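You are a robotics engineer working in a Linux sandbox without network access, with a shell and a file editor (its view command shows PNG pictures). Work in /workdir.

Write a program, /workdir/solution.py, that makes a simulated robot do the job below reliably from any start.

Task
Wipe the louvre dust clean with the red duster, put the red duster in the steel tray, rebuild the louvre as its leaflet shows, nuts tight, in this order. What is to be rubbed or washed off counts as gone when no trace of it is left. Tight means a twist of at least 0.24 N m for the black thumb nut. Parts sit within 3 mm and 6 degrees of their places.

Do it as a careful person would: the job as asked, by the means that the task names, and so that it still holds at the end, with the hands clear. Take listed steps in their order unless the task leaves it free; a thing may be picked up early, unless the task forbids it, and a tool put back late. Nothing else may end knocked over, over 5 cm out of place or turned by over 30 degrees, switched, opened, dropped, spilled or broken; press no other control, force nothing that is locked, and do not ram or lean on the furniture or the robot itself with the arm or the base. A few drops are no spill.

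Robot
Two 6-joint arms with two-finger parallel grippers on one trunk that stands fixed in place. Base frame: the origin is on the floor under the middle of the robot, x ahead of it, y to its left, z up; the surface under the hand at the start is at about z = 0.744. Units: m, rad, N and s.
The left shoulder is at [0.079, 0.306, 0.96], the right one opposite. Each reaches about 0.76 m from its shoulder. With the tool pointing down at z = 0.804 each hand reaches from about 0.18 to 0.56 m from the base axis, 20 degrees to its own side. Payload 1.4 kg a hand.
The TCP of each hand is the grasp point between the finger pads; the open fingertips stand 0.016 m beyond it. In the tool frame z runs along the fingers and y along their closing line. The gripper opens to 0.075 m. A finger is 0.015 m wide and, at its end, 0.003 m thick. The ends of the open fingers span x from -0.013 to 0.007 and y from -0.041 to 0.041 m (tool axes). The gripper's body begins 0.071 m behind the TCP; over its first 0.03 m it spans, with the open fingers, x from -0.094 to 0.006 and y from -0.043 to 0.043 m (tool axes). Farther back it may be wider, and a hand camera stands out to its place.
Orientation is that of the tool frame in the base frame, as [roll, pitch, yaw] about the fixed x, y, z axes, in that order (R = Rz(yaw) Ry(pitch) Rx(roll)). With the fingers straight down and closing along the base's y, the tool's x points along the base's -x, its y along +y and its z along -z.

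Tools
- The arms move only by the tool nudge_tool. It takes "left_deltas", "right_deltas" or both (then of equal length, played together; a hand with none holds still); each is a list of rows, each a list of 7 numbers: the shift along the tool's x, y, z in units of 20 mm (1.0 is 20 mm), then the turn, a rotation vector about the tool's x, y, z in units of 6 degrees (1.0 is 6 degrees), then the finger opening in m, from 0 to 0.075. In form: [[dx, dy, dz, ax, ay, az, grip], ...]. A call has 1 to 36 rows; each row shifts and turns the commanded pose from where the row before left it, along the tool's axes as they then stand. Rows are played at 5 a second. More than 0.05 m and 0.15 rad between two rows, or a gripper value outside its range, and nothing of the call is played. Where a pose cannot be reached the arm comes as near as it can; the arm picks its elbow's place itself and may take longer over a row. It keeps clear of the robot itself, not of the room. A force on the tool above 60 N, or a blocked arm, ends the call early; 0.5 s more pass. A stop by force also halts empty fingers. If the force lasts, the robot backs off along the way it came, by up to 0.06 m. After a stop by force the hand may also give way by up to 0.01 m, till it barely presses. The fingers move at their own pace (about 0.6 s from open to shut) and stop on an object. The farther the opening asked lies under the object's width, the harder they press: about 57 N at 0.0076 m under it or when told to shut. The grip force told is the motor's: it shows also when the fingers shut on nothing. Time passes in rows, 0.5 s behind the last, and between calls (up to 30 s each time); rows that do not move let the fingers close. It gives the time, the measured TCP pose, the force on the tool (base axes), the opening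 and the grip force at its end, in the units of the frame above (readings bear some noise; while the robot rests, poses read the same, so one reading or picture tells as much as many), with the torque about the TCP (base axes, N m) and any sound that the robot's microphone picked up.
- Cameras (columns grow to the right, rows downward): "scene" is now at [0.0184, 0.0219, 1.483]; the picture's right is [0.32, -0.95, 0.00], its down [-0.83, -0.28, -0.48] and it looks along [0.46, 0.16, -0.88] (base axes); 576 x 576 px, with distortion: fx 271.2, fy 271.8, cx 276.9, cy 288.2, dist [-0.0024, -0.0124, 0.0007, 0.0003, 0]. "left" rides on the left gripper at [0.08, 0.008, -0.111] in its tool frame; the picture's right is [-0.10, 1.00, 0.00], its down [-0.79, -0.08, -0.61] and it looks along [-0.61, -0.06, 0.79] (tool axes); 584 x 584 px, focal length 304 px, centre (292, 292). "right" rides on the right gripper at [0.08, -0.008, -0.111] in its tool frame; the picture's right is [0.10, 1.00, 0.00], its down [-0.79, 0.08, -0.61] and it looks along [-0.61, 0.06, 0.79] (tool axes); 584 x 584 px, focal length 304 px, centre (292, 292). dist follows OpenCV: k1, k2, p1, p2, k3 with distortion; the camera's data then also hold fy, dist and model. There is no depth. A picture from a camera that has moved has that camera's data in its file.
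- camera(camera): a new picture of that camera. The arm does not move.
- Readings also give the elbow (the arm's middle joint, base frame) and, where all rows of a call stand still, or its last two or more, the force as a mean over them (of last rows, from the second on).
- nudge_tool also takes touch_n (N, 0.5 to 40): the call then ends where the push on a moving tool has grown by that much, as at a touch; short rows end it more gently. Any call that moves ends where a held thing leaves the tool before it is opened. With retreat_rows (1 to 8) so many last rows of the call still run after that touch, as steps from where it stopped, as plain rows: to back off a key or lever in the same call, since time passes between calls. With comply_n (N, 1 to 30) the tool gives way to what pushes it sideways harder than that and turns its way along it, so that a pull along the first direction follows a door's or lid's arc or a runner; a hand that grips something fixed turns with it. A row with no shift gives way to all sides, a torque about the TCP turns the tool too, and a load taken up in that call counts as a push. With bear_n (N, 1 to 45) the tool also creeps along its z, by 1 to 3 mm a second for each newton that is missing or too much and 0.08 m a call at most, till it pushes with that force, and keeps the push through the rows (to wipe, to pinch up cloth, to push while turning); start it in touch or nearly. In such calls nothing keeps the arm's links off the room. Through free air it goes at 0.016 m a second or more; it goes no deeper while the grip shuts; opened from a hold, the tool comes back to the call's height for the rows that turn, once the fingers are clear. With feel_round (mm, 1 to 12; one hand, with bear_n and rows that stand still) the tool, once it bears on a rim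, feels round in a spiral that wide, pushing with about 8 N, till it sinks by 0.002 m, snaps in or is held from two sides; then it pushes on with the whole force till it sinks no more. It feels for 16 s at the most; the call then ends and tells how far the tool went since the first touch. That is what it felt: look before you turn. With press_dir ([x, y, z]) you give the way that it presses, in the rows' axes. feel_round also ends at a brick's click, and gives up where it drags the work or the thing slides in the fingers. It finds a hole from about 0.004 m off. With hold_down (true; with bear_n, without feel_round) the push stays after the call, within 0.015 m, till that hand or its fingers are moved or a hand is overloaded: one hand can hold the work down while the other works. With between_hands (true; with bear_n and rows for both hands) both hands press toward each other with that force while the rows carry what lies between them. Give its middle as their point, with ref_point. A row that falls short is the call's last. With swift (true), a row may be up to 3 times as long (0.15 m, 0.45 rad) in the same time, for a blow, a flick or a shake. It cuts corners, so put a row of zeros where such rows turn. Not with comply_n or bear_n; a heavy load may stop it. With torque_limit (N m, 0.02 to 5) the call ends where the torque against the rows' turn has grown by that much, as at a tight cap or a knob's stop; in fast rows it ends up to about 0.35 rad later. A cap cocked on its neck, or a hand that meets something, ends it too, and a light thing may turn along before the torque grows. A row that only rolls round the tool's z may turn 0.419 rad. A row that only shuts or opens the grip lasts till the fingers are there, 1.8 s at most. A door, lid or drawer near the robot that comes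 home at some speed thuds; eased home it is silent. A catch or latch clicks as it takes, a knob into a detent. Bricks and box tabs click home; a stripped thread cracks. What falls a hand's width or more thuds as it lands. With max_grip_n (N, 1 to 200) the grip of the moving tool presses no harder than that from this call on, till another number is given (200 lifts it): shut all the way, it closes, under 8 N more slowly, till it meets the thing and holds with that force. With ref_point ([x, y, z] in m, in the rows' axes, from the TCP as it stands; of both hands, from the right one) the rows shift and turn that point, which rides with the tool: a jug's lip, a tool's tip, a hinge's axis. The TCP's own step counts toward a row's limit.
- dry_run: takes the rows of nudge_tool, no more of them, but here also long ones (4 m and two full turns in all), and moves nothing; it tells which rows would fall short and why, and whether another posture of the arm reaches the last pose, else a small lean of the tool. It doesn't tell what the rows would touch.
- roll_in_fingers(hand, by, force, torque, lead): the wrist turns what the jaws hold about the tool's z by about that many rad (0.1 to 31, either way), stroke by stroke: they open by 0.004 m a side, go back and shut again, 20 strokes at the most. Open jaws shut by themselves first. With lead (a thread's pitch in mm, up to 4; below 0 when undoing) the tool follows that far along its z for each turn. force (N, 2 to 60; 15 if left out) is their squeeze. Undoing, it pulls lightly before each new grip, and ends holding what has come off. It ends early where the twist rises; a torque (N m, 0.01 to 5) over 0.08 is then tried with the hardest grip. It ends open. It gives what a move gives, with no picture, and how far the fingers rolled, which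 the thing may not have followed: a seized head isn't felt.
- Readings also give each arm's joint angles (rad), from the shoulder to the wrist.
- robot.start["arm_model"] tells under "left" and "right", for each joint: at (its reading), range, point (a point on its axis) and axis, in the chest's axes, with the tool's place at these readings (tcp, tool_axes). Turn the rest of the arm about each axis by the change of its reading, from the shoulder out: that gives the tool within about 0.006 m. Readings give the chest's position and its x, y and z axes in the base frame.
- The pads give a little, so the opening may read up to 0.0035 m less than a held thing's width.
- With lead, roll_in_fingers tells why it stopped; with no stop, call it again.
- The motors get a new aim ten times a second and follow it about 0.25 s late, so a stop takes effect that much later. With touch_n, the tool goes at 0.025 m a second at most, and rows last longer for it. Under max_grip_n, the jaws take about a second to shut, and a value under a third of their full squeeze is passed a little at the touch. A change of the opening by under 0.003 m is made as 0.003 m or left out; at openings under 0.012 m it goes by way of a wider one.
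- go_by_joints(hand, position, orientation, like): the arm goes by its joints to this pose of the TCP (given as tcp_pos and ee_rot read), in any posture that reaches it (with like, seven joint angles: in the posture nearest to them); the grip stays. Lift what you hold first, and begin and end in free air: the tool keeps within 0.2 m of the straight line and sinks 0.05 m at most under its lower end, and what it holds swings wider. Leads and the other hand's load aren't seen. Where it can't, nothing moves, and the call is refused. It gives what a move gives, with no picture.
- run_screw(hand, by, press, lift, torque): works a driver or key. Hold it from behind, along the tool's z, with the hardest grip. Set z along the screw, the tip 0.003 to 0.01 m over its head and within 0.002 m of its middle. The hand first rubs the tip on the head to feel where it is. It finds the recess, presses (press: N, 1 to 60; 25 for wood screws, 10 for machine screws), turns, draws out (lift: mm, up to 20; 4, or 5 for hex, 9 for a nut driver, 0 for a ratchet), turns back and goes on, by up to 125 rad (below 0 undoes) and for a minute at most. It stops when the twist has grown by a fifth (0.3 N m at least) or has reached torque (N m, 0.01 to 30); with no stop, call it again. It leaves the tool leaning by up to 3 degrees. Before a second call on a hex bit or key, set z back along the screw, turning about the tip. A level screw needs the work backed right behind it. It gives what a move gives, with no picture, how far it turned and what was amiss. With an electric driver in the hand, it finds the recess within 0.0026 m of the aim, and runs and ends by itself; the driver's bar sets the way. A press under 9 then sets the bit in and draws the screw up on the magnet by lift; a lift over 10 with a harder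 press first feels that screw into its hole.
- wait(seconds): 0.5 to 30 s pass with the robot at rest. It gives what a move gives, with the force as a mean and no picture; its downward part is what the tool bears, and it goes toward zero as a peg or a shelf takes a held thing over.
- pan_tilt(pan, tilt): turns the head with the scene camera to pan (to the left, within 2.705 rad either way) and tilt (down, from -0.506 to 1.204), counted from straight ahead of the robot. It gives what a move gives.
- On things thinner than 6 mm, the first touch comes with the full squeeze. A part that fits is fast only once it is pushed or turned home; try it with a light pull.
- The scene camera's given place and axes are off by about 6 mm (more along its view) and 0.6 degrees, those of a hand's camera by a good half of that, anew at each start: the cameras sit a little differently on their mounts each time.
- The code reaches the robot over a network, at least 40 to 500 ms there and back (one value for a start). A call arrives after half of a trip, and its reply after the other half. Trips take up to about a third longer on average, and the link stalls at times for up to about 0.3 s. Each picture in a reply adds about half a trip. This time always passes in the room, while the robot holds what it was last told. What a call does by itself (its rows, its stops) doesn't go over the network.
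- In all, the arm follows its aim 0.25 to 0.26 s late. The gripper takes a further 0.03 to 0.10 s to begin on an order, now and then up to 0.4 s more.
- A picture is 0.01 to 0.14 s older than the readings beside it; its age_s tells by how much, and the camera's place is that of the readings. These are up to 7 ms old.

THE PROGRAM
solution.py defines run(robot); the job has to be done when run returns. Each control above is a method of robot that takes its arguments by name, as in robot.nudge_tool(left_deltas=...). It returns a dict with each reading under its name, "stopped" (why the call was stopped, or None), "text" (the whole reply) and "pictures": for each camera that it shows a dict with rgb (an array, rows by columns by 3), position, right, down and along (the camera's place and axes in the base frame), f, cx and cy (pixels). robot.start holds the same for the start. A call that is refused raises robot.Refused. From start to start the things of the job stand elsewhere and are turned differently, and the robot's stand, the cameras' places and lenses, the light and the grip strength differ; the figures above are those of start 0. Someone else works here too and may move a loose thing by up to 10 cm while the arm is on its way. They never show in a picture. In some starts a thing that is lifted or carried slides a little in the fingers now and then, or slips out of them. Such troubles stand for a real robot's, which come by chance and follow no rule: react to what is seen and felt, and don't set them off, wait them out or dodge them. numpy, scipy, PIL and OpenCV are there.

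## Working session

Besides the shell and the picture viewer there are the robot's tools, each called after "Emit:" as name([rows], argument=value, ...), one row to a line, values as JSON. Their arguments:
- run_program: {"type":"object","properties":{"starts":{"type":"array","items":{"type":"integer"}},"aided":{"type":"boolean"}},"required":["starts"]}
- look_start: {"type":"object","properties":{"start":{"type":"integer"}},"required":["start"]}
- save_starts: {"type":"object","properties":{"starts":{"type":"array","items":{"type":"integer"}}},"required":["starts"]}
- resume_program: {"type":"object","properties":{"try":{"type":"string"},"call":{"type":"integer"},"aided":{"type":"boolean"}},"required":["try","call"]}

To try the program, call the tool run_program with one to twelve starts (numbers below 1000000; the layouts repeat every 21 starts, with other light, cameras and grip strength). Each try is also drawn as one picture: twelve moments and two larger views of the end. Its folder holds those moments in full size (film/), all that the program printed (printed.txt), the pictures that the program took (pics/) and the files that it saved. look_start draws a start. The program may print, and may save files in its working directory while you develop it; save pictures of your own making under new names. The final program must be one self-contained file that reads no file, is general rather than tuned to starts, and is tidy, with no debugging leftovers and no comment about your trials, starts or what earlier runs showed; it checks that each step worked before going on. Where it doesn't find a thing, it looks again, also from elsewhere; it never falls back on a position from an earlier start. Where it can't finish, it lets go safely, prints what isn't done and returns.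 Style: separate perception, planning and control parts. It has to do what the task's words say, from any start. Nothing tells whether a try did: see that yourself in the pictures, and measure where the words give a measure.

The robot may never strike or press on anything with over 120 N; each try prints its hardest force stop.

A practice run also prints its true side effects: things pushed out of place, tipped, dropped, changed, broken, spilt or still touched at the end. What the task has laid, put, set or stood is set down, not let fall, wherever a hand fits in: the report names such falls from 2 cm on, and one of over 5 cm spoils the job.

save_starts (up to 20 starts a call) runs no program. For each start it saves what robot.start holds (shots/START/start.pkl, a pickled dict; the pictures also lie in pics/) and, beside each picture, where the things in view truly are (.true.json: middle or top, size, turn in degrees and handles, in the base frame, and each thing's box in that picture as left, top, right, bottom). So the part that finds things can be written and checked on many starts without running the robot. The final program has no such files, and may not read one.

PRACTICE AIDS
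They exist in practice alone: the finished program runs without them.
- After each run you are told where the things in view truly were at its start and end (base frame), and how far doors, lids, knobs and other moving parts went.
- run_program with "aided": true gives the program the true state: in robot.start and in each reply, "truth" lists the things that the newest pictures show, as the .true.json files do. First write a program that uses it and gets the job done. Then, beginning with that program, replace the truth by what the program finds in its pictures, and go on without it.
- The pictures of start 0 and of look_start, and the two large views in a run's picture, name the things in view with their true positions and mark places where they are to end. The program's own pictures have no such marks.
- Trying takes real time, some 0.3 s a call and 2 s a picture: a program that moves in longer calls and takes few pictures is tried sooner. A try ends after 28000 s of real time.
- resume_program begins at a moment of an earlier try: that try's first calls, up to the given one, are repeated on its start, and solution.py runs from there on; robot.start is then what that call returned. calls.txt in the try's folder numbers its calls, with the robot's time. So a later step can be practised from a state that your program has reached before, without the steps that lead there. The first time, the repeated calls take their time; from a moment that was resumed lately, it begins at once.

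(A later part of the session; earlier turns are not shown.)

```bash
cd /workdir; cat src/70_* src/80_*
```

```text
# ======================================================================================================
# Control: moving one arm
# ======================================================================================================


class Trouble(Exception):
    """A step did not go as it should."""


class Arm:
    """Plays joint paths as rows of nudge_tool and keeps track of the commanded pose.

    The joints stick a few millimetres short of their aim. Rocking them ever less about the aim
    brings them to rest on it.
    """

    ROW_SHIFT, ROW_TURN, ROWS = 0.045, 0.14, 36
    LAG = np.array([5, 13, 8, 7, 8, 8]) * 0.001
    STIFFNESS = np.array([250, 250, 250, 60, 30, 30])
    ROCKING = np.array([0.6, 0, 0, 0, 1, 1])
    SETTLING = np.r_[np.linspace(0.022, 0.004, 8) * (-1) ** np.arange(8), 0]

    def __init__(self, robot, name, side):
        self.robot, self.name, self.kinematics = robot, name, Kinematics(side)
        self.calibration, self.whites, self.parked, self.lag = None, [], False, self.LAG
        self.take(robot.start)
        self.aim, self.grip = self.reading, Hand.OPEN
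        self.told_mount = inv(self.reading) @ Picture(robot.start["pictures"][name]).told

    def take(self, reply):
        def value(key):
            return reply[f"{self.name}_{key}"]

        self.reading = pose(value("tcp_pos"), Rotation.from_euler("xyz", value("ee_rot")).as_matrix())
        self.q = self.kinematics.inverse(self.reading)
        self.opening, self.squeeze = value("gripper_width"), value("gripper_force")
        self.force, self.moment = np.array(value("wrist_force")), np.array(value("moment"))
        self.angles, self.stopped = value("joint angles"), reply["stopped"]

    @property
    def tool(self):
        return self.calibration.tool(self.q)

    @property
    def aimed_joints(self):
        return self.kinematics.inverse(self.aim)

    def links(self):
        joints = apply(self.calibration.base(self.calibration.values), self.kinematics.chain(self.q)[0])
        return [(joints[i], joints[i + 1]) for i in (1, 2, 3)]

    def blocks(self):
        """The links and the hand, with some room round them."""
        hand = Box(self.tool @ pose([0.005, 0, 0.03]), (0.24, 0.15, 0.26))
        return [Box.round_line(a, b, 0.05) for a, b in self.links()] + [hand]

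    def silhouette(self):
        """Convex sets of points that cover the arm in a picture."""
        ball = np.array([way for way in itertools.product((-1, 0, 1), repeat=3) if any(way)])
        ball = 0.058 * ball / norm(ball)[:, None]
        hand = Hand.blocks_in_view(self.opening) + [Hand.MOTOR.corners(), np.vstack([Hand.CAMERA.corners(), Hand.MOTOR.corners()[:4]])]
        return [np.vstack([a + ball, b + ball]) for a, b in self.links()] + [apply(self.tool, points) for points in hand]

    def rows_to(self, joints, grips, longest):
        aims, rows, last = self.kinematics.forward(joints), [], self.aim
        for aim, grip in zip(aims, grips):
            step = untwist(inv(last) @ aim)
            pieces = int(max(norm(step[3:]) / self.ROW_SHIFT, norm(step[:3]) / self.ROW_TURN) / longest) + 1
            for piece in blend(last, aim, np.arange(1, pieces + 1) / pieces):
                step = untwist(inv(last) @ piece)
                rows.append(([*step[3:] / 0.02, *step[:3] / (6 * DEG), grip], piece))
                last = piece
        return rows

    def anchor(self):
        """Rows count from the commanded pose, which no reading tells and which the robot may shift. This sets it anew."""
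        orientation = Rotation.from_matrix(self.aim[:3, :3]).as_euler("xyz")
        try:
            self.take(self.robot.go_by_joints(hand=self.name, position=place_of(self.aim).tolist(),
                                              orientation=orientation.tolist(), like=list(self.angles)))
        except self.robot.Refused:
            if norm(place_of(self.reading) - place_of(self.aim)) > 0.012:
                self.aim = self.reading

    def play(self, joints, grip=None, may_stop=False, **options):
        """Runs through joint angles, one row each. Tells whether all rows ran."""
        grips = np.broadcast_to(self.grip if grip is None else grip, len(joints)).clip(0, Hand.OPEN)
        rows = self.rows_to(np.asarray(joints), grips, 3 if options.get("swift") else 1)
        self.parked = False
        for first in range(0, len(rows), self.ROWS):
            deltas, aims = zip(*rows[first:first + self.ROWS])
            try:
                self.take(self.robot.nudge_tool(**{f"{self.name}_deltas": np.round(deltas, 6).tolist()}, **options))
            except self.robot.Refused as refusal:
                raise Trouble(f"a move was refused: {refusal}") from None
            self.aim, self.grip = self.reading if self.stopped else aims[-1], deltas[-1][6]
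            if self.stopped and may_stop:
                return False
            if self.stopped:
                raise Trouble(f"the {self.name} arm stopped: {self.stopped}")
        return True

    def paced(self, path, speed=1.0):
        """A dense joint path thinned out to rows that start and end gently."""
        steps = untwist(inv(self.kinematics.forward(path[:-1])) @ self.kinematics.forward(path[1:]))
        effort = np.r_[0, np.cumsum(np.maximum(norm(steps[:, 3:]) / self.ROW_SHIFT, norm(steps[:, :3]) / self.ROW_TURN) + 1e-9)]
        count = int(1.25 * effort[-1] / speed) + 2
        shares = 0.6 * np.arange(1, count + 1) / count + 0.4 * eased(count)
        return np.stack([np.interp(shares * effort[-1], effort, column) for column in path.T], 1)

    def led(self, tools):
        """Rows through true poses, each joint's aim leading by as much as that joint lags."""
        joints = self.calibration.joints(tools)
        leads = [np.zeros(6)]
        for step in np.diff(np.vstack([self.q, joints]), axis=0):
            leads.append(np.clip(leads[-1] + step / 0.008, -1, 1))
        return joints + self.lag * leads[1:] * np.abs(leads[1:])

    def line(self, tool, step=0.005):
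        way = untwist(inv(self.tool) @ tool)
        count = int(max(norm(way[3:]) / step, norm(way[:3]) / (6 * step))) + 1
        return self.led(blend(self.tool, tool, np.arange(1, count + 1) / count))

    def glide(self, tool, grip=None, step=0.005):
        """Moves straight to a true pose through free air, and learns from where the joints come to rest."""
        way = self.calibration.joints(tool) - self.q
        self.play(self.line(tool, step), grip)
        short = (self.calibration.joints(tool) - self.q) * np.sign(way)
        self.lag = np.clip(self.lag + 0.25 * np.clip(short, -0.006, 0.006) * (np.abs(way) > 0.025), 0.5 * self.LAG, 1.8 * self.LAG)

    def press(self, tool, step=0.005):
        """Moves straight toward a pose that something may keep it from reaching."""
        self.play(self.line(tool, step))

    def miss(self, tool):
        """From a true pose to the tool's own: turn and shift, in the room's axes."""
        return np.r_[rotvec(self.tool[:3, :3] @ tool[:3, :3].T), place_of(self.tool) - place_of(tool)]

    def settle(self, tool, tolerance=0.0007, tries=4):
        """Rocks the joints that move the tool sideways, ever less, until they rest where this pose wants them."""
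        joints = self.calibration.joints(tool)
        for _ in range(tries):
            aside = untwist(inv(tool) @ self.calibration.tool(np.where(self.ROCKING, self.q, joints)))
            if norm(aside[3:]) + 0.06 * norm(aside[:3]) < tolerance:
                break
            middle = np.where(self.ROCKING, joints, self.aimed_joints)
            self.play(middle + np.outer(self.SETTLING, self.ROCKING))

    def poise(self, tool, point, tolerance, tries=4):
        """Comes down to a pose until a point that rides with the tool is plumb above where it should be."""
        for attempt in range(tries):
            self.glide(raised(tool, 0.018), step=0.008)
            self.settle(raised(tool, 0.018), tolerance, 2)
            self.glide(tool)
            if norm((apply(self.tool, [point]) - apply(tool, [point]))[0, :2]) < tolerance * (1 + attempt / 4):
                break

    def comb(self, tool, point, reach, force=3.5):
        """Bears down on a point of the tool and rubs it to and fro while creeping outward, so that no hole is missed."""
        count = 3 * int(2 * reach / 0.00075)
        track = np.c_[np.linspace(-reach, reach, count), (reach + 0.006) * np.cos(np.arange(count) * np.pi / 3)]
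        tools = shifted(tool, track @ rot_about(2, heading_to(self.calibration, apply(tool, [point])[0]))[:, :2].T)
        self.play(self.led(raised(np.array([self.tool, tool, tools[0], tools[0]]), [0.005, 0.008, 0.008, 0.002])))
        joints = self.calibration.joints(tools)
        creep = np.sign(joints[-6:].sum(0) - joints[:6].sum(0)) * (self.ROCKING == 0)
        self.play(joints + self.lag * creep + force * self.kinematics.bearing_torques(self.q, point) / self.STIFFNESS)

    def drag(self, tool, way):
        """Sets the shut fingertips down, draws them along and lifts them off."""
        self.glide(raised(tool, 0.02), 0.0, step=0.008)
        self.settle(raised(tool, 0.02), 0.002)
        self.press(tool)
        self.press(shifted(tool, way), step=0.008)
        self.glide(within_reach(self.calibration, shifted(tool, 0.9 * way + HOVER * UP)), step=0.008)

    def set_fingers(self, opening, force=200):
        self.play([self.aimed_joints], opening, max_grip_n=force)


# ======================================================================================================
# Control: looking, and moving through the room
# ======================================================================================================


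SURVEY = [np.stack(grid(u + span(0.1, 0.025), v + span(0.125, 0.025), [TABLE]), -1)
          for u, v in ((0, 0.47), (0, 0.3), (0.24, 0.47), (0.26, 0.22), (0.26, 0), (0.26, -0.25), (0, -0.3), (0.03, -0.47))]


class Workplace:
    """The two arms, the cameras and what is known of the room. One arm works while the other is parked."""

    def __init__(self, robot):
        self.robot = robot
        self.arms = [Arm(robot, "left", 1), Arm(robot, "right", -1)]
        self.scene_whites, self.refuted = [], []
        self.base = inv(self.frame_in_base())
        self.room = Room(self.base)
        for arm in self.arms:
            mount = camera_mount(Picture(robot.start["pictures"][arm.name]), arm.reading, arm.opening)
            arm.calibration = Calibration(arm.kinematics, self.base, mount)
        self.room.table, self.room.leaflet = find_furniture(self.scene_picture(robot.start))

    def clear_view(self):
        """Parks both arms, turns the head to the frame and takes stock of the furniture."""
        frame = place_of(inv(self.base))
        self.robot.pan_tilt(pan=float(np.arctan2(frame[1], frame[0] + 0.05) / 2), tilt=1.0)
        for arm in self.arms[::-1]:
            self.park(arm)
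        table, self.room.leaflet = find_furniture(self.scene_picture())
        if table[3] > self.room.table[3] + 0.05:
            self.arms[0].parked = False
        self.room.table = np.r_[table[0], max(table[1], self.room.table[1]), table[2], max(table[3], self.room.table[3])]
        if not self.arms[0].parked:
            self.clear_view()

    def frame_in_base(self):
        place = find_frame(Picture(self.robot.start["pictures"]["scene"]))
        for pan in (0.0, 0.6, -0.6):
            if place is None:
                self.robot.pan_tilt(pan=pan, tilt=1.0)
                place = find_frame(Picture(self.robot.camera(camera="scene")["pictures"]["scene"]))
        if place is None:
            raise Trouble("the louvre's frame is not to be seen")
        return place

    def screens(self):
        """Blocks that may hide the frame's edges."""
        blocks = [thing.box(0.001) for thing in self.room.things if thing.fitted]
        return blocks + [Box(raised(block.middle, 0.011), (0.009, 0.009, 0.022)) for block in STUD_BLOCKS]

    def register(self, picture, doubt, whites):
        """Sets a picture's camera pose by the frame's edges and its colours by the frame's white."""
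        fit = Fit(picture, FRAME, pose(), doubt, picture.camera, self.screens())
        found = fit.matched > 40 and fit.share > 0.55
        if found:
            picture.camera = inv(fit.place) @ picture.camera
            white = white_in(picture, self.screens())
            whites += [] if white is None else [white]
        picture.balance(np.median(whites, 0) if whites else np.ones(3))
        return fit if found else None

    def scene_picture(self, reply=None):
        picture = Picture((reply or self.robot.camera(camera="scene"))["pictures"]["scene"])
        picture.camera = self.base @ picture.told
        picture.cover(self.arms[0].silhouette() + self.arms[1].silhouette() + [self.room.platform.corners()], 6)
        self.register(picture, spread(0.5, 5), self.scene_whites)
        return picture

    def picture(self, arm):
        """A picture from a hand's camera. Each one that shows the frame also improves the arm's calibration."""
        picture = Picture(self.robot.camera(camera=arm.name)["pictures"][arm.name])
        arm.q = arm.kinematics.inverse(picture.told @ inv(arm.told_mount))
        picture.camera = arm.calibration.camera(arm.q)
        blocks = [apply(arm.tool, corners) for corners in Hand.blocks_in_view(arm.opening)]
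        picture.cover(blocks, 3)
        picture.cover(self.other(arm).silhouette() + [self.room.platform.corners(0.01)], 10)
        fit = self.register(picture, 2.25 * arm.calibration.doubt(arm.q), arm.whites)
        if fit:
            arm.calibration.learn(arm.q, picture.camera, fit.information)
        return picture

    def way_to(self, arm, joints, load=None, grip=None):
        """Rows that take an arm to these joint angles round all that stands in the room."""
        opening = max(arm.opening, grip or 0)
        path, gap = route(self.room, arm.calibration, arm.aimed_joints, joints, opening, load)
        return arm.paced(path, 1.0 if load is None else 0.7)

    def travel(self, arm, tool, load=None, grip=None):
        arm.play(self.way_to(arm, arm.calibration.joints(tool), load, grip), grip)
        arm.anchor()

    def park(self, arm):
        if not arm.parked:
            self.room.idle_arm = self.other(arm).blocks()
            arm.play(self.way_to(arm, parking_place(self.room, arm.calibration)))
            arm.parked = True
        self.room.idle_arm = arm.blocks()

    def other(self, arm):
        return self.arms[arm is self.arms[0]]

    def use(self, arm):
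        """Clears the way for an arm, and calibrates it before its first work."""
        self.park(self.other(arm))
        if not arm.calibration.views:
            self.calibrate(arm)

    def look(self, arm, points, **wishes):
        joints, _ = viewpoint(self.room, arm.calibration, arm.q, points, **wishes)
        if joints is None:
            raise Trouble(f"the {arm.name} hand finds no place to look from")
        arm.play(self.way_to(arm, joints, grip=Hand.OPEN), Hand.OPEN)
        return self.picture(arm)

    def calibrate(self, arm):
        outward = -place_of(arm.calibration.root)
        heading, side = np.arctan2(outward[1], outward[0]), arm.kinematics.side
        whole = [(-0.1, -0.13, 0), (-0.1, 0.13, 0), (0.15, 0.13, 0), (0.15, -0.13, 0)]
        self.look(arm, whole, nearest=0.3, gap=0.06)
        for u, v, turn, nearest in ((0.06, 0.1, 55, 0.2), (-0.04, 0.1, -15, 0.17), (0.05, -0.06, -55, 0.2), (0.1, 0, 10, 0.24)):
            self.look(arm, (u, side * v, 0), yaw=heading + side * turn * DEG, nearest=nearest, gap=0.04)
        if len(arm.calibration.views) < 3:
            raise Trouble(f"the {arm.name} camera does not find the frame")

    def take_stock(self, picture, parts, area=None):
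        """Puts what a picture shows of these kinds of things in place of what was known of them there."""
        room, fresh = self.room, []
        area = room.table if area is None else area
        for part in parts:
            view = picture if part is DUSTER else picture.without(room.all_but(part))
            known = [thing for thing in room.all_of(part) if not thing.on_frame]
            found = things_in(view, part, area)
            for old in known:
                points = apply(old.place, part.skin())
                in_sight = view.shows(points) & (points[:, :2] > area[::2]).all(1) & (points[:, :2] < area[1::2]).all(1)
                if in_sight.mean() > 0.85 or any(new.is_same_as(old) for new in found):
                    room.things.remove(old)
            room.things += found
            fresh += found
        return fresh

    def overview(self, parts):
        for arm in self.arms:
            self.park(arm)
        picture = self.scene_picture()
        for thing in self.take_stock(picture, parts):
            if any(norm(place_of(thing.place) - place) < 0.015 for place in self.refuted):
                self.room.things.remove(thing)
        return picture

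    def nearest_arm(self, point):
        return min(self.arms, key=lambda arm: norm(place_of(arm.calibration.root) - point))

    def find(self, wanted):
        """Looks until as many loose things of each kind are known as wanted: from above, then with the hands."""
        def lacking():
            return [part for part, count in wanted.items() if len(self.room.all_of(part)) < count]

        if lacking():
            picture = self.overview(lacking())
            for points in sorted(SURVEY, key=lambda points: picture.shows(points, FRAME_BLOCKS).mean()):
                if lacking():
                    arm = self.nearest_arm(points.mean(0))
                    self.use(arm)
                    self.take_stock(self.look(arm, points, nearest=0.22, gap=0.05), lacking())
```

```bash
cd /workdir; cat src/85_*
```

```text
# ======================================================================================================
# Control: taking parts up and fitting them
# ======================================================================================================


class Seat:
    """How a kind of part goes into its place, and where an end of it may stay (aside, up) if it does not.

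    Lengths are in mm, and heights count from where the part ends.
    """

    def __init__(self, part, tones, misfits, clear, entry, rest=0, play=0.8, bias=0, leads_with=0, pitch=0, shown_at=0):
        self.part, self.tones, self.pitch = part, tones, pitch * DEG
        self.misfits = [np.array([0, aside, up]) * MM for aside, up in misfits]
        self.clear, self.entry, self.rest, self.play, self.bias, self.shown_at = np.array([clear, entry, rest, play, bias, shown_at]) * MM
        self.key = pose([leads_with * MM, 0, -part.size[2]])

    def holds(self, goal, place):
        """Whether a part that is seen at this place is down in the seat."""
        misses = ends_of(self.part, inv(goal) @ place) - ends_of(self.part, pose())
        return bool(np.abs(misses[:, 1]).max() < 0.004 and misses[:, 2].max() < max(0.0045, self.clear / 4))


SEATS = {seat.part: seat for seat in (
    Seat(VANE, ["light", "yellow"], [(0, 26)], clear=26, entry=22, play=1.1, bias=1.4, shown_at=15),
    Seat(BAR, ["dark", "blue"], [(0, 8), (5, 8), (-5, 8)], clear=8, entry=8, shown_at=-14),
    Seat(STRIP, ["blue", "dark"], [(0, 20), (20, 0), (-20, 0)], clear=20, entry=20, leads_with=-148.5, pitch=-4),
    Seat(NUT, ["dark"], [], clear=14, entry=14, rest=5.5, bias=0.8))}


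class Fitter:
    """Takes rigid parts up, sets them down and works them into their seats."""

    SAG = 0.012
    BEFORE_GRASP = [(-25, 0, 60), (-25, 0, 80), (-10, 0, 60), (0, 0, 60), (0, 0, 80), (0, 0, 100)]
    AFTER_RELEASE = np.array([(ahead, aside, up) for aside in (100, 70, 40) for up in (60, 90) for ahead in (-15, 10, -45)])

    def __init__(self, workplace):
        self.workplace, self.room = workplace, workplace.room
        self.grasp = self.in_hand = None
        self.misgrasps = self.misfits = 0

    @property
    def holding(self):
        if self.grasp is None:
            return False
        width, height = self.grasp.thing.part.size[1:]
        return 0.45 * width < self.grasp.arm.opening < 1.35 * width + height * abs(self.grasp.hold[2, 1])

    def seen_again(self, thing, picture):
        """All things of this kind that a picture shows round the place of this one."""
        if not thing.on_frame:
            return self.workplace.take_stock(picture, [thing.part], self.room.area_round(place_of(thing.place), 0.11 + thing.part.size[0] / 2))
        fit = Fit(picture, thing.part, thing.place, spread((0.3, 0.5, 1), (3, 3, 1)), tones=SEATS[thing.part].tones)
        if fit.share < 0.45:
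            return []
        thing.place = fit.place
        self.room.things.append(thing)
        return [thing]

    def look_closely(self, plan):
        """The thing that a plan is for, as the hand's camera sees it from just above, or else from farther off."""
        arm, thing = plan.arm, plan.thing
        self.workplace.use(arm)
        self.workplace.travel(arm, lookout(self.room, arm.calibration, plan.tool, self.BEFORE_GRASP), grip=Hand.OPEN)
        self.room.things.remove(thing)
        found = self.seen_again(thing, self.workplace.picture(arm))
        found = found or self.seen_again(thing, self.workplace.look(arm, thing.box().corners(), nearest=0.2))
        if not found:
            self.workplace.refuted.append(place_of(thing.place))
            raise Trouble(f"the {thing.part.name} is not where it was seen")
        return min(found, key=lambda other: norm(place_of(inv(thing.place) @ other.place) / thing.part.size))

    def plan(self, things, goals):
        """A grasp for one of the goals; else one for a stopover; else a drag. Also tells whether it is the first."""
        part, arms = things[0].part, self.workplace.arms
        direct = plan = best_grasp(self.room, arms, things, goals)
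        places = stopovers(self.room, arms, part, goals) if np.isinf(plan.cost) else []
        if places:
            plan = best_grasp(self.room, arms, things, places, rough=True)
        if np.isinf(plan.cost) and part is NUT:
            plan = best_drag(self.room, arms, things, lambda nut: best_grasp(self.room, arms, [nut], goals + places).cost < 4)
        if np.isinf(plan.cost):
            self.room.things = [thing for thing in self.room.things if thing not in things]
            raise Trouble(f"no hand can get at the {part.name}")
        return plan, plan is direct

    def take(self, things, goals):
        """Picks up the handiest of these things in such a way that it can go to one of the goals."""
        last = None
        for _ in range(10):
            plan, direct = self.plan(things, goals)
            if not (last and last.arm is plan.arm and norm(untwist(inv(last.tool) @ plan.tool) * np.repeat([0.03, 1], 3)) < 0.03):
                things, last = [self.look_closely(plan)], plan
                continue
            if direct:
                return self.pick(plan)
            if isinstance(plan, Drag):
                plan.arm.drag(plan.tool, plan.way)
                plan.thing.place = shifted(plan.thing.place, 0.8 * plan.way)
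            else:
                self.pick(plan)
                self.set_down()
            last = None
        raise Trouble(f"the {things[0].part.name} does not come to hand")

    def pick(self, grasp):
        arm, thing, tool = grasp.arm, grasp.thing, raised(grasp.tool, -0.002 * min(self.misgrasps, 2))
        above = raised(tool, grasp.grip.depth + 0.01)
        arm.glide(raised(tool, HOVER - 0.01), grasp.grip.opening, step=0.01)
        arm.glide(above, step=0.008)
        arm.settle(above, 0.0015)
        for _ in range(2):
            arm.press(tool)
            if abs(arm.miss(tool)[5]) < 0.002:
                break
        arm.set_fingers(0, grasp.grip.force)
        self.grasp, self.room.held, self.misfits = grasp, thing, 0
        self.misgrasps = 0 if self.holding else self.misgrasps + 1
        self.in_hand = grasp.grip.between_pads(inv(arm.tool) @ thing.place @ grasp.turn, arm.opening)
        if self.holding:
            self.room.bare_stands += [(thing.part, box) for box in thing.stand]
            thing.stand = []
            arm.glide(raised(tool, HOVER), step=0.008)
        if not self.holding:
            raise Trouble(f"the fingers did not get the {thing.part.name}")

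    def carry(self, height):
        """Brings the part over its goal and sees how it sits in the fingers."""
        arm, part, tool = self.grasp.arm, self.grasp.thing.part, self.grasp.goal @ inv(self.in_hand)
        seat = SEATS[part]
        tool = shifted(tool, seat.shown_at * self.grasp.goal[:3, 0])
        self.workplace.travel(arm, raised(tool, max(height + 0.02, 0.055)), apply(self.in_hand, part.skin() - self.SAG * UP))
        for lift in (0, 0.008):
            arm.glide(raised(tool, height + lift), step=0.008)
            picture = self.workplace.picture(arm)
            if not self.holding:
                raise Trouble(f"the {part.name} has slipped out of the fingers")
            place = held_place(picture, part, arm.tool @ self.in_hand, arm.tool @ pose(Grip.PAD), seat.tones, 0.04 if lift or self.misfits else 0.022)
            if place is not None:
                self.in_hand = inv(arm.tool) @ place
                break

    def set_down(self):
        """Lowers the part onto a flat place."""
        self.carry(0.025)
        self.grasp.arm.glide(raised(self.grasp.goal @ inv(self.in_hand), 0.025))
        self.grasp.arm.press(raised(self.grasp.goal @ inv(self.in_hand), self.grasp.overhang - 0.002))
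        self.release()

    def put_aside(self):
        """Sets the part down at a stopover that this grasp reaches, or else where it was taken from."""
        arm, thing = self.grasp.arm, self.grasp.thing
        places = [place @ turn for place in stopovers(self.room, self.workplace.arms, thing.part, [self.grasp.goal]) for turn in self.grasp.grip.turns]
        places = np.array([thing.place @ self.grasp.turn] + places)
        costs = hand_costs(self.room, arm.calibration, raised(places @ inv(self.in_hand), self.grasp.overhang + 0.005), arm.opening + 0.008, [thing])
        self.grasp.goal = places[np.argmin(np.r_[10, costs[1:]])]
        self.set_down()

    def rake(self, nut, is_handy, goal):
        """Draws a far nut nearer with a trim strip, and puts the strip down on the way to its goal."""
        strokes = rake_strokes(self.room, nut, is_handy)
        if not strokes:
            raise Trouble("a nut cannot be drawn within reach")
        self.take(self.room.all_of(STRIP), [place for place, _ in strokes])
        _, way = min(strokes, key=lambda stroke: norm(place_of(stroke[0]) - place_of(self.grasp.goal)))
        self.carry(0.04)
        self.grasp.arm.drag(raised(self.grasp.goal @ inv(self.in_hand), -0.003), way)
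        self.room.things.remove(nut)
        self.grasp.goal = goal
        self.put_aside()

    def insert(self):
        """Works the part into its seat. Tells whether it has gone in far enough to be let go."""
        arm, seat = self.grasp.arm, SEATS[self.grasp.thing.part]
        key, hold = self.grasp.goal @ seat.key, inv(self.in_hand @ seat.key)
        entering, point = key @ pose([seat.bias, 0, 0], rot_about(1, seat.pitch)) @ hold, place_of(inv(hold))
        self.misfits += 1
        arm.poise(raised(entering, seat.clear + 0.004), point, seat.play)
        if not self.work_in(entering, point, seat):
            return False
        if seat.part is STRIP:
            return self.swing_onto_far_stud(key, hold)
        arm.press(raised(entering, seat.rest - 0.003))
        if arm.miss(entering)[5] > seat.rest + 0.003:
            arm.play(arm.led(shifted(entering, np.c_[np.tile(circle(0.003, count=6), (2, 1)), np.full(12, seat.rest - 0.003)])))
            arm.press(raised(entering, seat.rest - 0.003))
        return self.holding and arm.miss(entering)[5] < seat.clear - 0.001

    def work_in(self, tool, point, seat):
        """Presses the part past the height at which it enters its seat; where it stays on top, it feels round ever wider."""
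        arm = self.grasp.arm
        for reach in (0, 0.004) if seat.part is NUT else (0, 0.004, 0.007):
            if reach:
                arm.comb(raised(tool, arm.miss(tool)[5] + 0.001), point, reach)
            arm.press(shifted(tool, np.r_[bool(reach) * arm.miss(tool)[3:5], seat.entry - 0.01]))
            miss = (apply(arm.tool, [point]) - apply(tool, [point]))[0]
            if miss[2] < seat.entry - 0.0048:
                return norm(miss[:2]) < 0.009
        return miss[2] < seat.entry - 0.0015 if seat.part is BAR else self.is_caught(tool, point)

    def is_caught(self, tool, point):
        """Whether the seat keeps a point of the part from moving sideways. A part that has slid in the fingers is in sooner."""
        arm, places = self.grasp.arm, []
        tool, aside = raised(tool, arm.miss(tool)[5] + 0.001), 0.008 * self.grasp.goal[:3, 1]
        for side in (1, -1, 0):
            arm.press(shifted(tool, side * aside), step=0.004)
            places.append(apply(arm.tool, [point])[0])
        return norm(places[0] - places[1]) < 0.007

    def swing_onto_far_stud(self, key, hold):
        """With the strip on its near stud, swings it about that stud until it is seen to lie flat and straight."""
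        arm, low = self.grasp.arm, raised(key, 0.001)
        arm.press(low @ hold)
        for swing in (1.0, 1.7, 2.5, 3.2):
            yaws = swing * DEG * np.sin(np.arange(1, 17) * np.pi / 8)
            arm.play(arm.led(low @ flat_pose(0, 0, 0, yaws) @ hold))
            fit = Fit(self.workplace.picture(arm), STRIP, self.grasp.goal, spread((0.5, 2.5, 1.2), 0.7), key, tones=SEATS[STRIP].tones)
            if fit.share > 0.45 and fit.place[2, 3] - self.grasp.goal[2, 3] < 0.0075:
                return abs(fit.motion[2]) < 1.8 * DEG
        return False

    def release(self):
        arm, thing = self.grasp.arm, self.grasp.thing
        arm.play([arm.q, arm.q], [arm.grip, thing.part.size[1] + 0.009])
        thing.place, self.grasp, self.room.held = self.grasp.goal, None, None
        arm.glide(raised(arm.tool, 0.04), step=0.008)

    def sits_right(self, arm, tool, part, goal, rest=0.0):
        """Looks at a seat from both sides of the tool pose that served it. Tells whether the part is down in it."""
        seat, pictures = SEATS[part], []
        self.workplace.use(arm)
        for side in (1, -1):
            view = lookout(self.room, arm.calibration, tool, self.AFTER_RELEASE * [1, side, 1], steeply=True)
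            self.workplace.travel(arm, view, grip=Hand.OPEN)
            pictures.append(self.workplace.picture(arm))
        self.room.things = [thing for thing in self.room.things if not (thing.part is part and SEARCHES[part].overlap(goal, thing.place))]
        screens = [thing.box() for thing in self.room.things if thing.fitted]
        seen = seated_place(pictures, part, raised(goal, rest), seat.misfits, seat.tones, screens)
        if seen is None:
            return False
        fitted = seat.holds(raised(goal, rest), seen)
        self.room.things.append(Thing(part, goal if fitted else seen, fitted))
        return fitted


class NutDriver:
    """Turns a nut down its stud stroke by stroke. The light grip slips before it could harm the thread."""

    RUNNING_GRIP, TIGHTENING_GRIP = 20, 50
    SEATED, TIGHT = 0.14, 0.45
    ROW_TURN = 0.25

    def __init__(self, workplace, nut):
        self.turning = min((Turning(workplace.room, arm, nut) for arm in workplace.arms),
                           key=lambda turning: turning.cost + 0.4 * turning.arm.parked)
        if np.isinf(self.turning.cost):
            raise Trouble("no hand can turn the nut")
        self.arm, self.yaw = self.turning.arm, (self.turning.first + self.turning.last) / 2
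        workplace.use(self.arm)
        workplace.travel(self.arm, raised(self.turning.tools(self.yaw), HOVER), grip=Hand.OPEN)
        workplace.picture(self.arm)
        self.arm.glide(raised(self.turning.tools(self.yaw), 0.025), Turning.OPENING, step=0.008)
        self.arm.settle(raised(self.turning.tools(self.yaw), 0.025), 0.002)
        self.arm.press(self.turning.tools(self.yaw))

    def sweep(self, start, end):
        return np.linspace(start, end, int(abs(end - start) / self.ROW_TURN) + 2)[1:]

    def stroke(self, start, end, force):
        """Opens, goes round to the start, shuts and turns to the end. Tells whether the nut held back."""
        back, forth = np.r_[self.yaw, self.sweep(self.yaw, start)], np.r_[start, self.sweep(start, end)]
        joints = self.arm.led(self.turning.tools(np.r_[back, forth]))
        joints[0] = self.arm.aimed_joints
        grips = np.r_[np.full(len(back), Turning.OPENING), np.zeros(len(forth))]
        slipped = not self.arm.play(joints, grips, may_stop=True, swift=True, max_grip_n=force)
        self.yaw = min(forth, key=lambda yaw: norm(self.arm.miss(self.turning.tools(yaw))[:3]))
        return slipped or self.arm.moment[2] > self.SEATED

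    def tighten(self):
        """Turns on in small steps with a firm grip. Tells whether the nut stood the twist that makes it tight."""
        start = min(self.turning.first, (self.turning.first + self.turning.last) / 2 + 0.35)
        self.stroke(start, start, self.TIGHTENING_GRIP)
        for _ in range(7):
            yaws = np.linspace(self.yaw, self.yaw - 0.11, 4)[1:]
            self.arm.play(self.arm.led(self.turning.tools(yaws)), may_stop=True)
            self.yaw = yaws[-1]
            if self.arm.moment[2] > self.TIGHT:
                return True
        return False

    def run_down(self):
        first, last = self.turning.first, self.turning.last
        strokes = range(int(9 * 2 * np.pi / (first - last)))
        tight = any(self.stroke(first, last, self.RUNNING_GRIP) and self.tighten() for _ in strokes) or self.tighten()
        self.arm.play([self.arm.q, self.arm.q], [self.arm.grip, Turning.OPENING], may_stop=True)
        self.arm.glide(raised(self.arm.tool, 0.04), Turning.OPENING, step=0.008)
        return tight


# ======================================================================================================
# Control: working with the duster
# ======================================================================================================


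class Wiper:
    """Pinches the duster up, wipes with it and lays it down."""

    ALOFT = 0.14
    LANES = np.array([(128, -132), (128, 132), (138, 132), (138, -132), (146, -132), (146, 132), (133, 132), (133, -132)]) * MM

    def __init__(self, workplace):
        self.workplace, self.room, self.arm = workplace, workplace.room, None

    def aloft(self, tool):
        return within_reach(self.arm.calibration, raised(tool, self.ALOFT - tool[2, 3]))

    def load(self):
        hanging = place_of(self.arm.tool) + np.array([(0.04, 0, -0.1), (-0.04, 0, -0.1), (0, 0.04, -0.1), (0, -0.04, -0.1)])
        return apply(inv(self.arm.tool), hanging)

    def has_duster(self):
        """Whether the duster hangs from the fingers; if not, where it lies is no longer known."""
        if self.arm is not None and self.arm.opening < 0.002:
            picture = self.workplace.picture(self.arm)
            red = picture.share_of("red", apply(self.arm.tool, np.stack(grid((0.012, 0.018), span(0.006, 0.003), [0.016]), -1)))
            if not red or red < 0.3:
                self.room.things.remove(self.room.held)
                self.arm = self.room.held = None
        return self.arm is not None

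    def pinches(self, cloth):
        return {arm: Pinch(self.room, arm, cloth) for arm in self.workplace.arms}

    def is_handy(self, cloth):
        return min(pinch.cost for pinch in self.pinches(cloth).values()) < 1.3

    def drawn_near(self):
        """Finds the duster, and draws it nearer if a hand could at best pinch its hem."""
        for drags_left in (2, 1, 0):
            self.workplace.find({DUSTER: 1})
            cloths = self.room.all_of(DUSTER)
            if not cloths:
                raise Trouble("the duster is not to be found")
            drag = drags_left and not self.is_handy(cloths[0]) and best_drag(self.room, self.workplace.arms, cloths, self.is_handy)
            if not drag or np.isinf(drag.cost):
                return cloths[0]
            self.come_over(drag.arm, drag.tool, drag.thing)
            drag.arm.drag(drag.tool, drag.way)
            self.room.things.remove(drag.thing)

    def come_over(self, arm, tool, cloth):
        self.workplace.use(arm)
        self.workplace.travel(arm, within_reach(arm.calibration, raised(tool, 0.09)), grip=Hand.OPEN)
        red = self.workplace.picture(arm).share_of("red", cloth.points[norm(cloth.points - place_of(tool)) < 0.06])
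        if red is not None and red < 0.65:
            self.room.things.remove(cloth)
            raise Trouble("the duster is not where it was seen")

    def take(self, pinch):
        arm, cloth = pinch.arm, pinch.cloth
        if np.isinf(pinch.cost):
            self.room.things.remove(cloth)
            raise Trouble("no hand can get at the duster")
        self.come_over(arm, pinch.tool, cloth)
        arm.glide(raised(pinch.tool, 0.05), Pinch.OPENING, step=0.01)
        arm.press(pinch.tool)
        arm.set_fingers(0)
        self.arm, self.room.held = arm, cloth
        arm.glide(raised(pinch.tool, HOVER), step=0.012)
        arm.glide(self.aloft(pinch.tool), step=0.02)
        if not self.has_duster():
            raise Trouble("the fingers did not get the duster")

    def fetch_for(self, points):
        """Gets the duster into a hand that reaches these points, by way of the other hand if need be."""
        costs = {arm: leaning(self.room, arm, points)[1] for arm in self.workplace.arms}
        if np.isinf(min(costs.values())):
            raise Trouble("no hand reaches there with the duster")
        for _ in range(3):
            if not self.has_duster():
                pinches = self.pinches(self.drawn_near())
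                self.take(pinches[min(pinches, key=lambda arm: pinches[arm].cost + min(costs[arm], 12))])
            if np.isfinite(costs[self.arm]):
                return
            self.lay(self.meeting_place())
        raise Trouble("the duster cannot be handed over")

    def meeting_place(self):
        """Where this hand can lay the duster down and the other can pinch it up."""
        other = self.workplace.other(self.arm)
        spots = free_spots(self.room, [arm.calibration for arm in self.workplace.arms], 0.05, most=8)
        loose = [thing.box() for thing in self.room.things if thing.part is not DUSTER]
        spots += [spot for spot in np.array([(0, v, TABLE) for v in (-0.06, -0.03, 0, 0.03)]) if self.room.distance(spot[None, None], loose)[0] > 0.045]
        costs = [leaning(self.room, self.arm, [spot + 0.02 * UP])[1] + Pinch(self.room, other, Cloth(spot[None], np.ones(1))).cost for spot in spots]
        if not np.isfinite(costs).any():
            raise Trouble("there is no place to hand the duster over")
        return spots[np.argmin(costs)]

    def lay(self, spot):
        """Lowers the duster onto a spot, lets go and looks where it lies."""
        arm, tips = self.arm, spot + 0.02 * UP
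        tool = on_fingertips(tips, leaning(self.room, arm, [tips])[0])
        self.workplace.travel(arm, self.aloft(tool), self.load())
        arm.glide(raised(tool, HOVER), step=0.015)
        arm.press(tool, step=0.01)
        arm.set_fingers(0.035)
        self.room.things.remove(self.room.held)
        arm.glide(raised(tool, HOVER), Hand.OPEN, step=0.01)
        arm.glide(self.aloft(tool), step=0.02)
        self.arm = self.room.held = None
        self.workplace.overview([DUSTER, TRAY])

    def stroke_ends(self):
        return np.c_[self.LANES, np.full(len(self.LANES), 0.008)]

    def wipe(self, depth):
        """Lands the duster on the far rail so that it trails inward, and strokes to and fro along the band."""
        arm = self.arm
        axes = leaning(self.room, arm, self.stroke_ends())[0]
        self.workplace.travel(arm, self.aloft(on_fingertips(np.array([0.06, -0.06, 0]), axes)), self.load())
        arm.press(on_fingertips(np.r_[self.LANES[0], 0.012], axes), step=0.015)
        path = np.vstack([np.linspace(a, b, int(norm(b - a) / 0.02) + 2)[1:] for a, b in zip(self.LANES, self.LANES[1:])])
        arm.play(arm.led(on_fingertips(np.c_[path, np.full(len(path), -depth)], axes)))
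        arm.glide(self.aloft(arm.tool), step=0.02)

    def dust_left(self):
        """Looks at the band from several places, past the duster. Tells whether any dust shows."""
        clean, dusty = np.zeros(len(BAND)), np.zeros(len(BAND))
        for v in (-0.07, 0.07, -0.13, 0.13, 0.0):
            if ((clean > 0) & (clean >= dusty)).mean() > 0.997:
                break
            joints, _ = viewpoint(self.room, self.arm.calibration, self.arm.q, [(0.15, v, 0)], nearest=0.2, gap=0.01, load=self.load())
            if joints is not None:
                self.arm.play(self.workplace.way_to(self.arm, joints, self.load()))
                seen, dust = dust_in(self.workplace.picture(self.arm))
                clean, dusty = clean + (seen & ~dust), dusty + dust
        return (dusty > clean).sum() > 5
```

```bash
cd /workdir; cat src/90_*; cd dev; python t33.py old2 new2 8 | head -40
```

```text
# ======================================================================================================
# The job
# ======================================================================================================


class Job:
    """The task's steps in their order. Each one checks its result, and raises Trouble to be tried again."""

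    TRIES = 7
    STOCK = {DUSTER: 1, TRAY: 1, STRIP: 2, VANE: 9, BAR: 1, NUT: 4}
    STRIP_GOALS = [flat_pose(u, 0, STRIP.size[2], np.pi / 2) for u in STUDS[::2, 0]]
    NUT_GOALS = [pose([*stud, STRIP.size[2] + NUT.size[2]]) for stud in STUDS]

    def __init__(self, robot):
        self.robot, self.workplace, self.at_seat, self.rakings_left = robot, None, None, 4
        self.steps = [("finding the louvre and its parts", "look_round"), ("wiping the dust off", "wipe"),
                      ("putting the duster in the tray", "stow_duster"), ("clearing the frame's opening", "clear_opening")]
        self.steps += [(f"fitting vane {i + 1}", "fit", VANE, pose([0, v, 0])) for i, v in enumerate(SLOTS)]
        self.steps += [("fitting the tie bar", "fit", BAR, flat_pose(0, 0, 0.008, np.pi / 2))]
        self.steps += [("bringing the nuts within reach", "gather_nuts")]
        self.steps += [(f"fitting trim strip {i + 1}", "fit", STRIP, goal) for i, goal in enumerate(self.STRIP_GOALS)]
        self.steps += [(f"fitting and tightening nut {i + 1}", "screw_on", goal) for i, goal in enumerate(self.NUT_GOALS)]

    def look_round(self):
        if self.workplace is None:
            self.workplace = Workplace(self.robot)
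            self.room, self.fitter, self.wiper = self.workplace.room, Fitter(self.workplace), Wiper(self.workplace)
        self.workplace.clear_view()
        self.workplace.find(self.STOCK)

    def wipe(self):
        for depth in (0.003, 0.006, 0.009):
            self.wiper.fetch_for(self.wiper.stroke_ends())
            self.wiper.wipe(depth)
            if not self.wiper.dust_left():
                return
        raise Trouble("some dust is still to be seen")

    def stow_duster(self):
        self.workplace.find({TRAY: 1})
        if not self.room.all_of(TRAY):
            raise Trouble("the tray is not to be found")
        tray = self.room.all_of(TRAY)[0]
        floor = place_of(tray.place) - (TRAY.size[2] - 0.004) * UP
        self.wiper.fetch_for([floor + 0.02 * UP])
        self.wiper.lay(floor)
        if not self.room.all_of(TRAY):
            self.room.things.append(tray)
        if not any(cloth.lies_in(self.room.all_of(TRAY)[0]) for cloth in self.room.all_of(DUSTER)):
            raise Trouble("the duster does not lie inside the tray")

    def clear_opening(self):
        """Nuts that lie inside the frame would be shut in by the vanes, so they are set aside first."""
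        opening = np.stack(grid((-0.07, 0.07), (-0.13, 0.13), [TABLE]), -1)
        arm = self.workplace.nearest_arm(np.zeros(3))
        for _ in range(5):
            self.workplace.use(arm)
            self.workplace.take_stock(self.workplace.look(arm, opening, nearest=0.18), [NUT], np.array([-0.1, 0.1, -0.16, 0.16]))
            inside = [nut for nut in self.room.all_of(NUT) if (np.abs(place_of(nut.place)[:2]) < (0.085, 0.135)).all()]
            if not inside:
                return
            spots = free_spots(self.room, [arm.calibration], 0.05) or free_spots(self.room, [arm.calibration], 0.03)
            self.fitter.take(inside, [pose(spot + NUT.size[2] * UP) for spot in spots])
            self.fitter.set_down()
        raise Trouble("a nut still lies inside the frame")

    def gather_nuts(self):
        """A nut that the fingers cannot get behind is raked nearer while there is still a loose strip to do it with."""
        arms = self.workplace.arms
        if self.fitter.holding:
            self.fitter.put_aside()
        while self.rakings_left:
            self.workplace.find({NUT: len(STUDS), STRIP: 1})
            far = [nut for nut in self.room.all_of(NUT) if is_out_of_reach(self.room, arms, nut)]
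            if not far or not self.room.all_of(STRIP):
                return
            self.rakings_left -= 1
            self.fitter.rake(far[0], lambda nut: best_grasp(self.room, arms, [nut], [nut.place]).cost < 2, self.STRIP_GOALS[0])

    def fetch(self, part, goal):
        self.workplace.find({part: 1})
        things = self.room.all_of(part)
        if not things:
            raise Trouble(f"no {part.name} is to be found")
        things = [thing for thing in things if thing.on_frame] or things
        if part is VANE:
            things = sorted(things, key=lambda thing: -thing.place[1, 3])[:1]
        self.fitter.take(things, [goal])

    def fit(self, part, goal):
        """After a try that got as far as the seat, looks there first, so that no seat gets a second part."""
        fitter, seat = self.fitter, SEATS[part]
        if fitter.holding and fitter.misfits > 1 and part is not VANE:
            fitter.put_aside()
        elif not fitter.holding and self.at_seat and fitter.sits_right(*self.at_seat, part, goal, seat.rest):
            return
        if not fitter.holding:
            self.fetch(part, goal)
        fitter.carry(seat.clear + 0.012)
        self.at_seat = fitter.grasp.arm, fitter.grasp.goal @ fitter.grasp.hold
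        if not fitter.insert():
            raise Trouble(f"the {part.name} does not go into its seat")
        fitter.release()
        if not fitter.sits_right(*self.at_seat, part, goal, seat.rest):
            raise Trouble(f"the {part.name} is not seen down in its seat")

    def screw_on(self, goal):
        self.fit(NUT, goal)
        nut = min(self.room.all_of(NUT, fitted=True), key=lambda nut: norm(place_of(nut.place) - place_of(goal)))
        driver = NutDriver(self.workplace, nut)
        self.at_seat = driver.arm, driver.arm.tool
        tight = driver.run_down()
        if not (self.fitter.sits_right(*self.at_seat, NUT, goal) and tight):
            raise Trouble("the nut has not come down tight")

    def recover(self):
        """Backs the hands off the work, and forgets a part that a hand has lost."""
        if self.fitter.grasp and not self.fitter.holding:
            self.fitter.grasp.arm.set_fingers(self.fitter.grasp.arm.opening + 0.012)
            self.room.things.remove(self.room.held)
            self.fitter.grasp = self.room.held = None
        for arm in self.workplace.arms:
            if arm.tool[2, 3] < 0.06:
                arm.press(within_reach(arm.calibration, raised(arm.tool, 0.07 - arm.tool[2, 3])), step=0.008)

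    def do(self, action, *arguments):
        """Tries a step a few times. Gives what was wrong in the end, or None."""
        problem = self.at_seat = None
        for attempt in range(self.TRIES):
            try:
                if attempt and self.workplace:
                    self.recover()
                return getattr(self, action)(*arguments)
            except Trouble as trouble:
                problem = str(trouble)
        return problem

    def finish(self):
        """Puts down what a hand may still hold, and takes the hands clear."""
        self.recover()
        if self.fitter.holding:
            self.fitter.put_aside()
        if self.wiper.has_duster():
            self.wiper.lay(place_of(self.room.held.place) - DUSTER.size[2] * UP)
        for arm in self.workplace.arms:
            self.workplace.park(arm)

    def run(self):
        problem = None
        while self.steps and not problem:
            problem = self.do(*self.steps[0][1:])
            if not problem:
                self.steps.pop(0)
        if self.workplace:
            self.do("finish")
        if problem:
            print(f"Not done, as {problem}: " + ", ".join(step[0] for step in self.steps) + ".")


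def run(robot):
    Job(robot).run()Traceback (most recent call last):
  File "/workdir/dev/t33.py", line 3, in <module>
    A,B=[{r[:4]:r[4:] for r in pickle.load(open(f'/tmp/{t}.pkl','rb'))} for t in sys.argv[1:3]]
                                           ~~~~^^^^^^^^^^^^^^^^^^^^^^
FileNotFoundError: [Errno 2] No such file or directory: '/tmp/new2.pkl'
```

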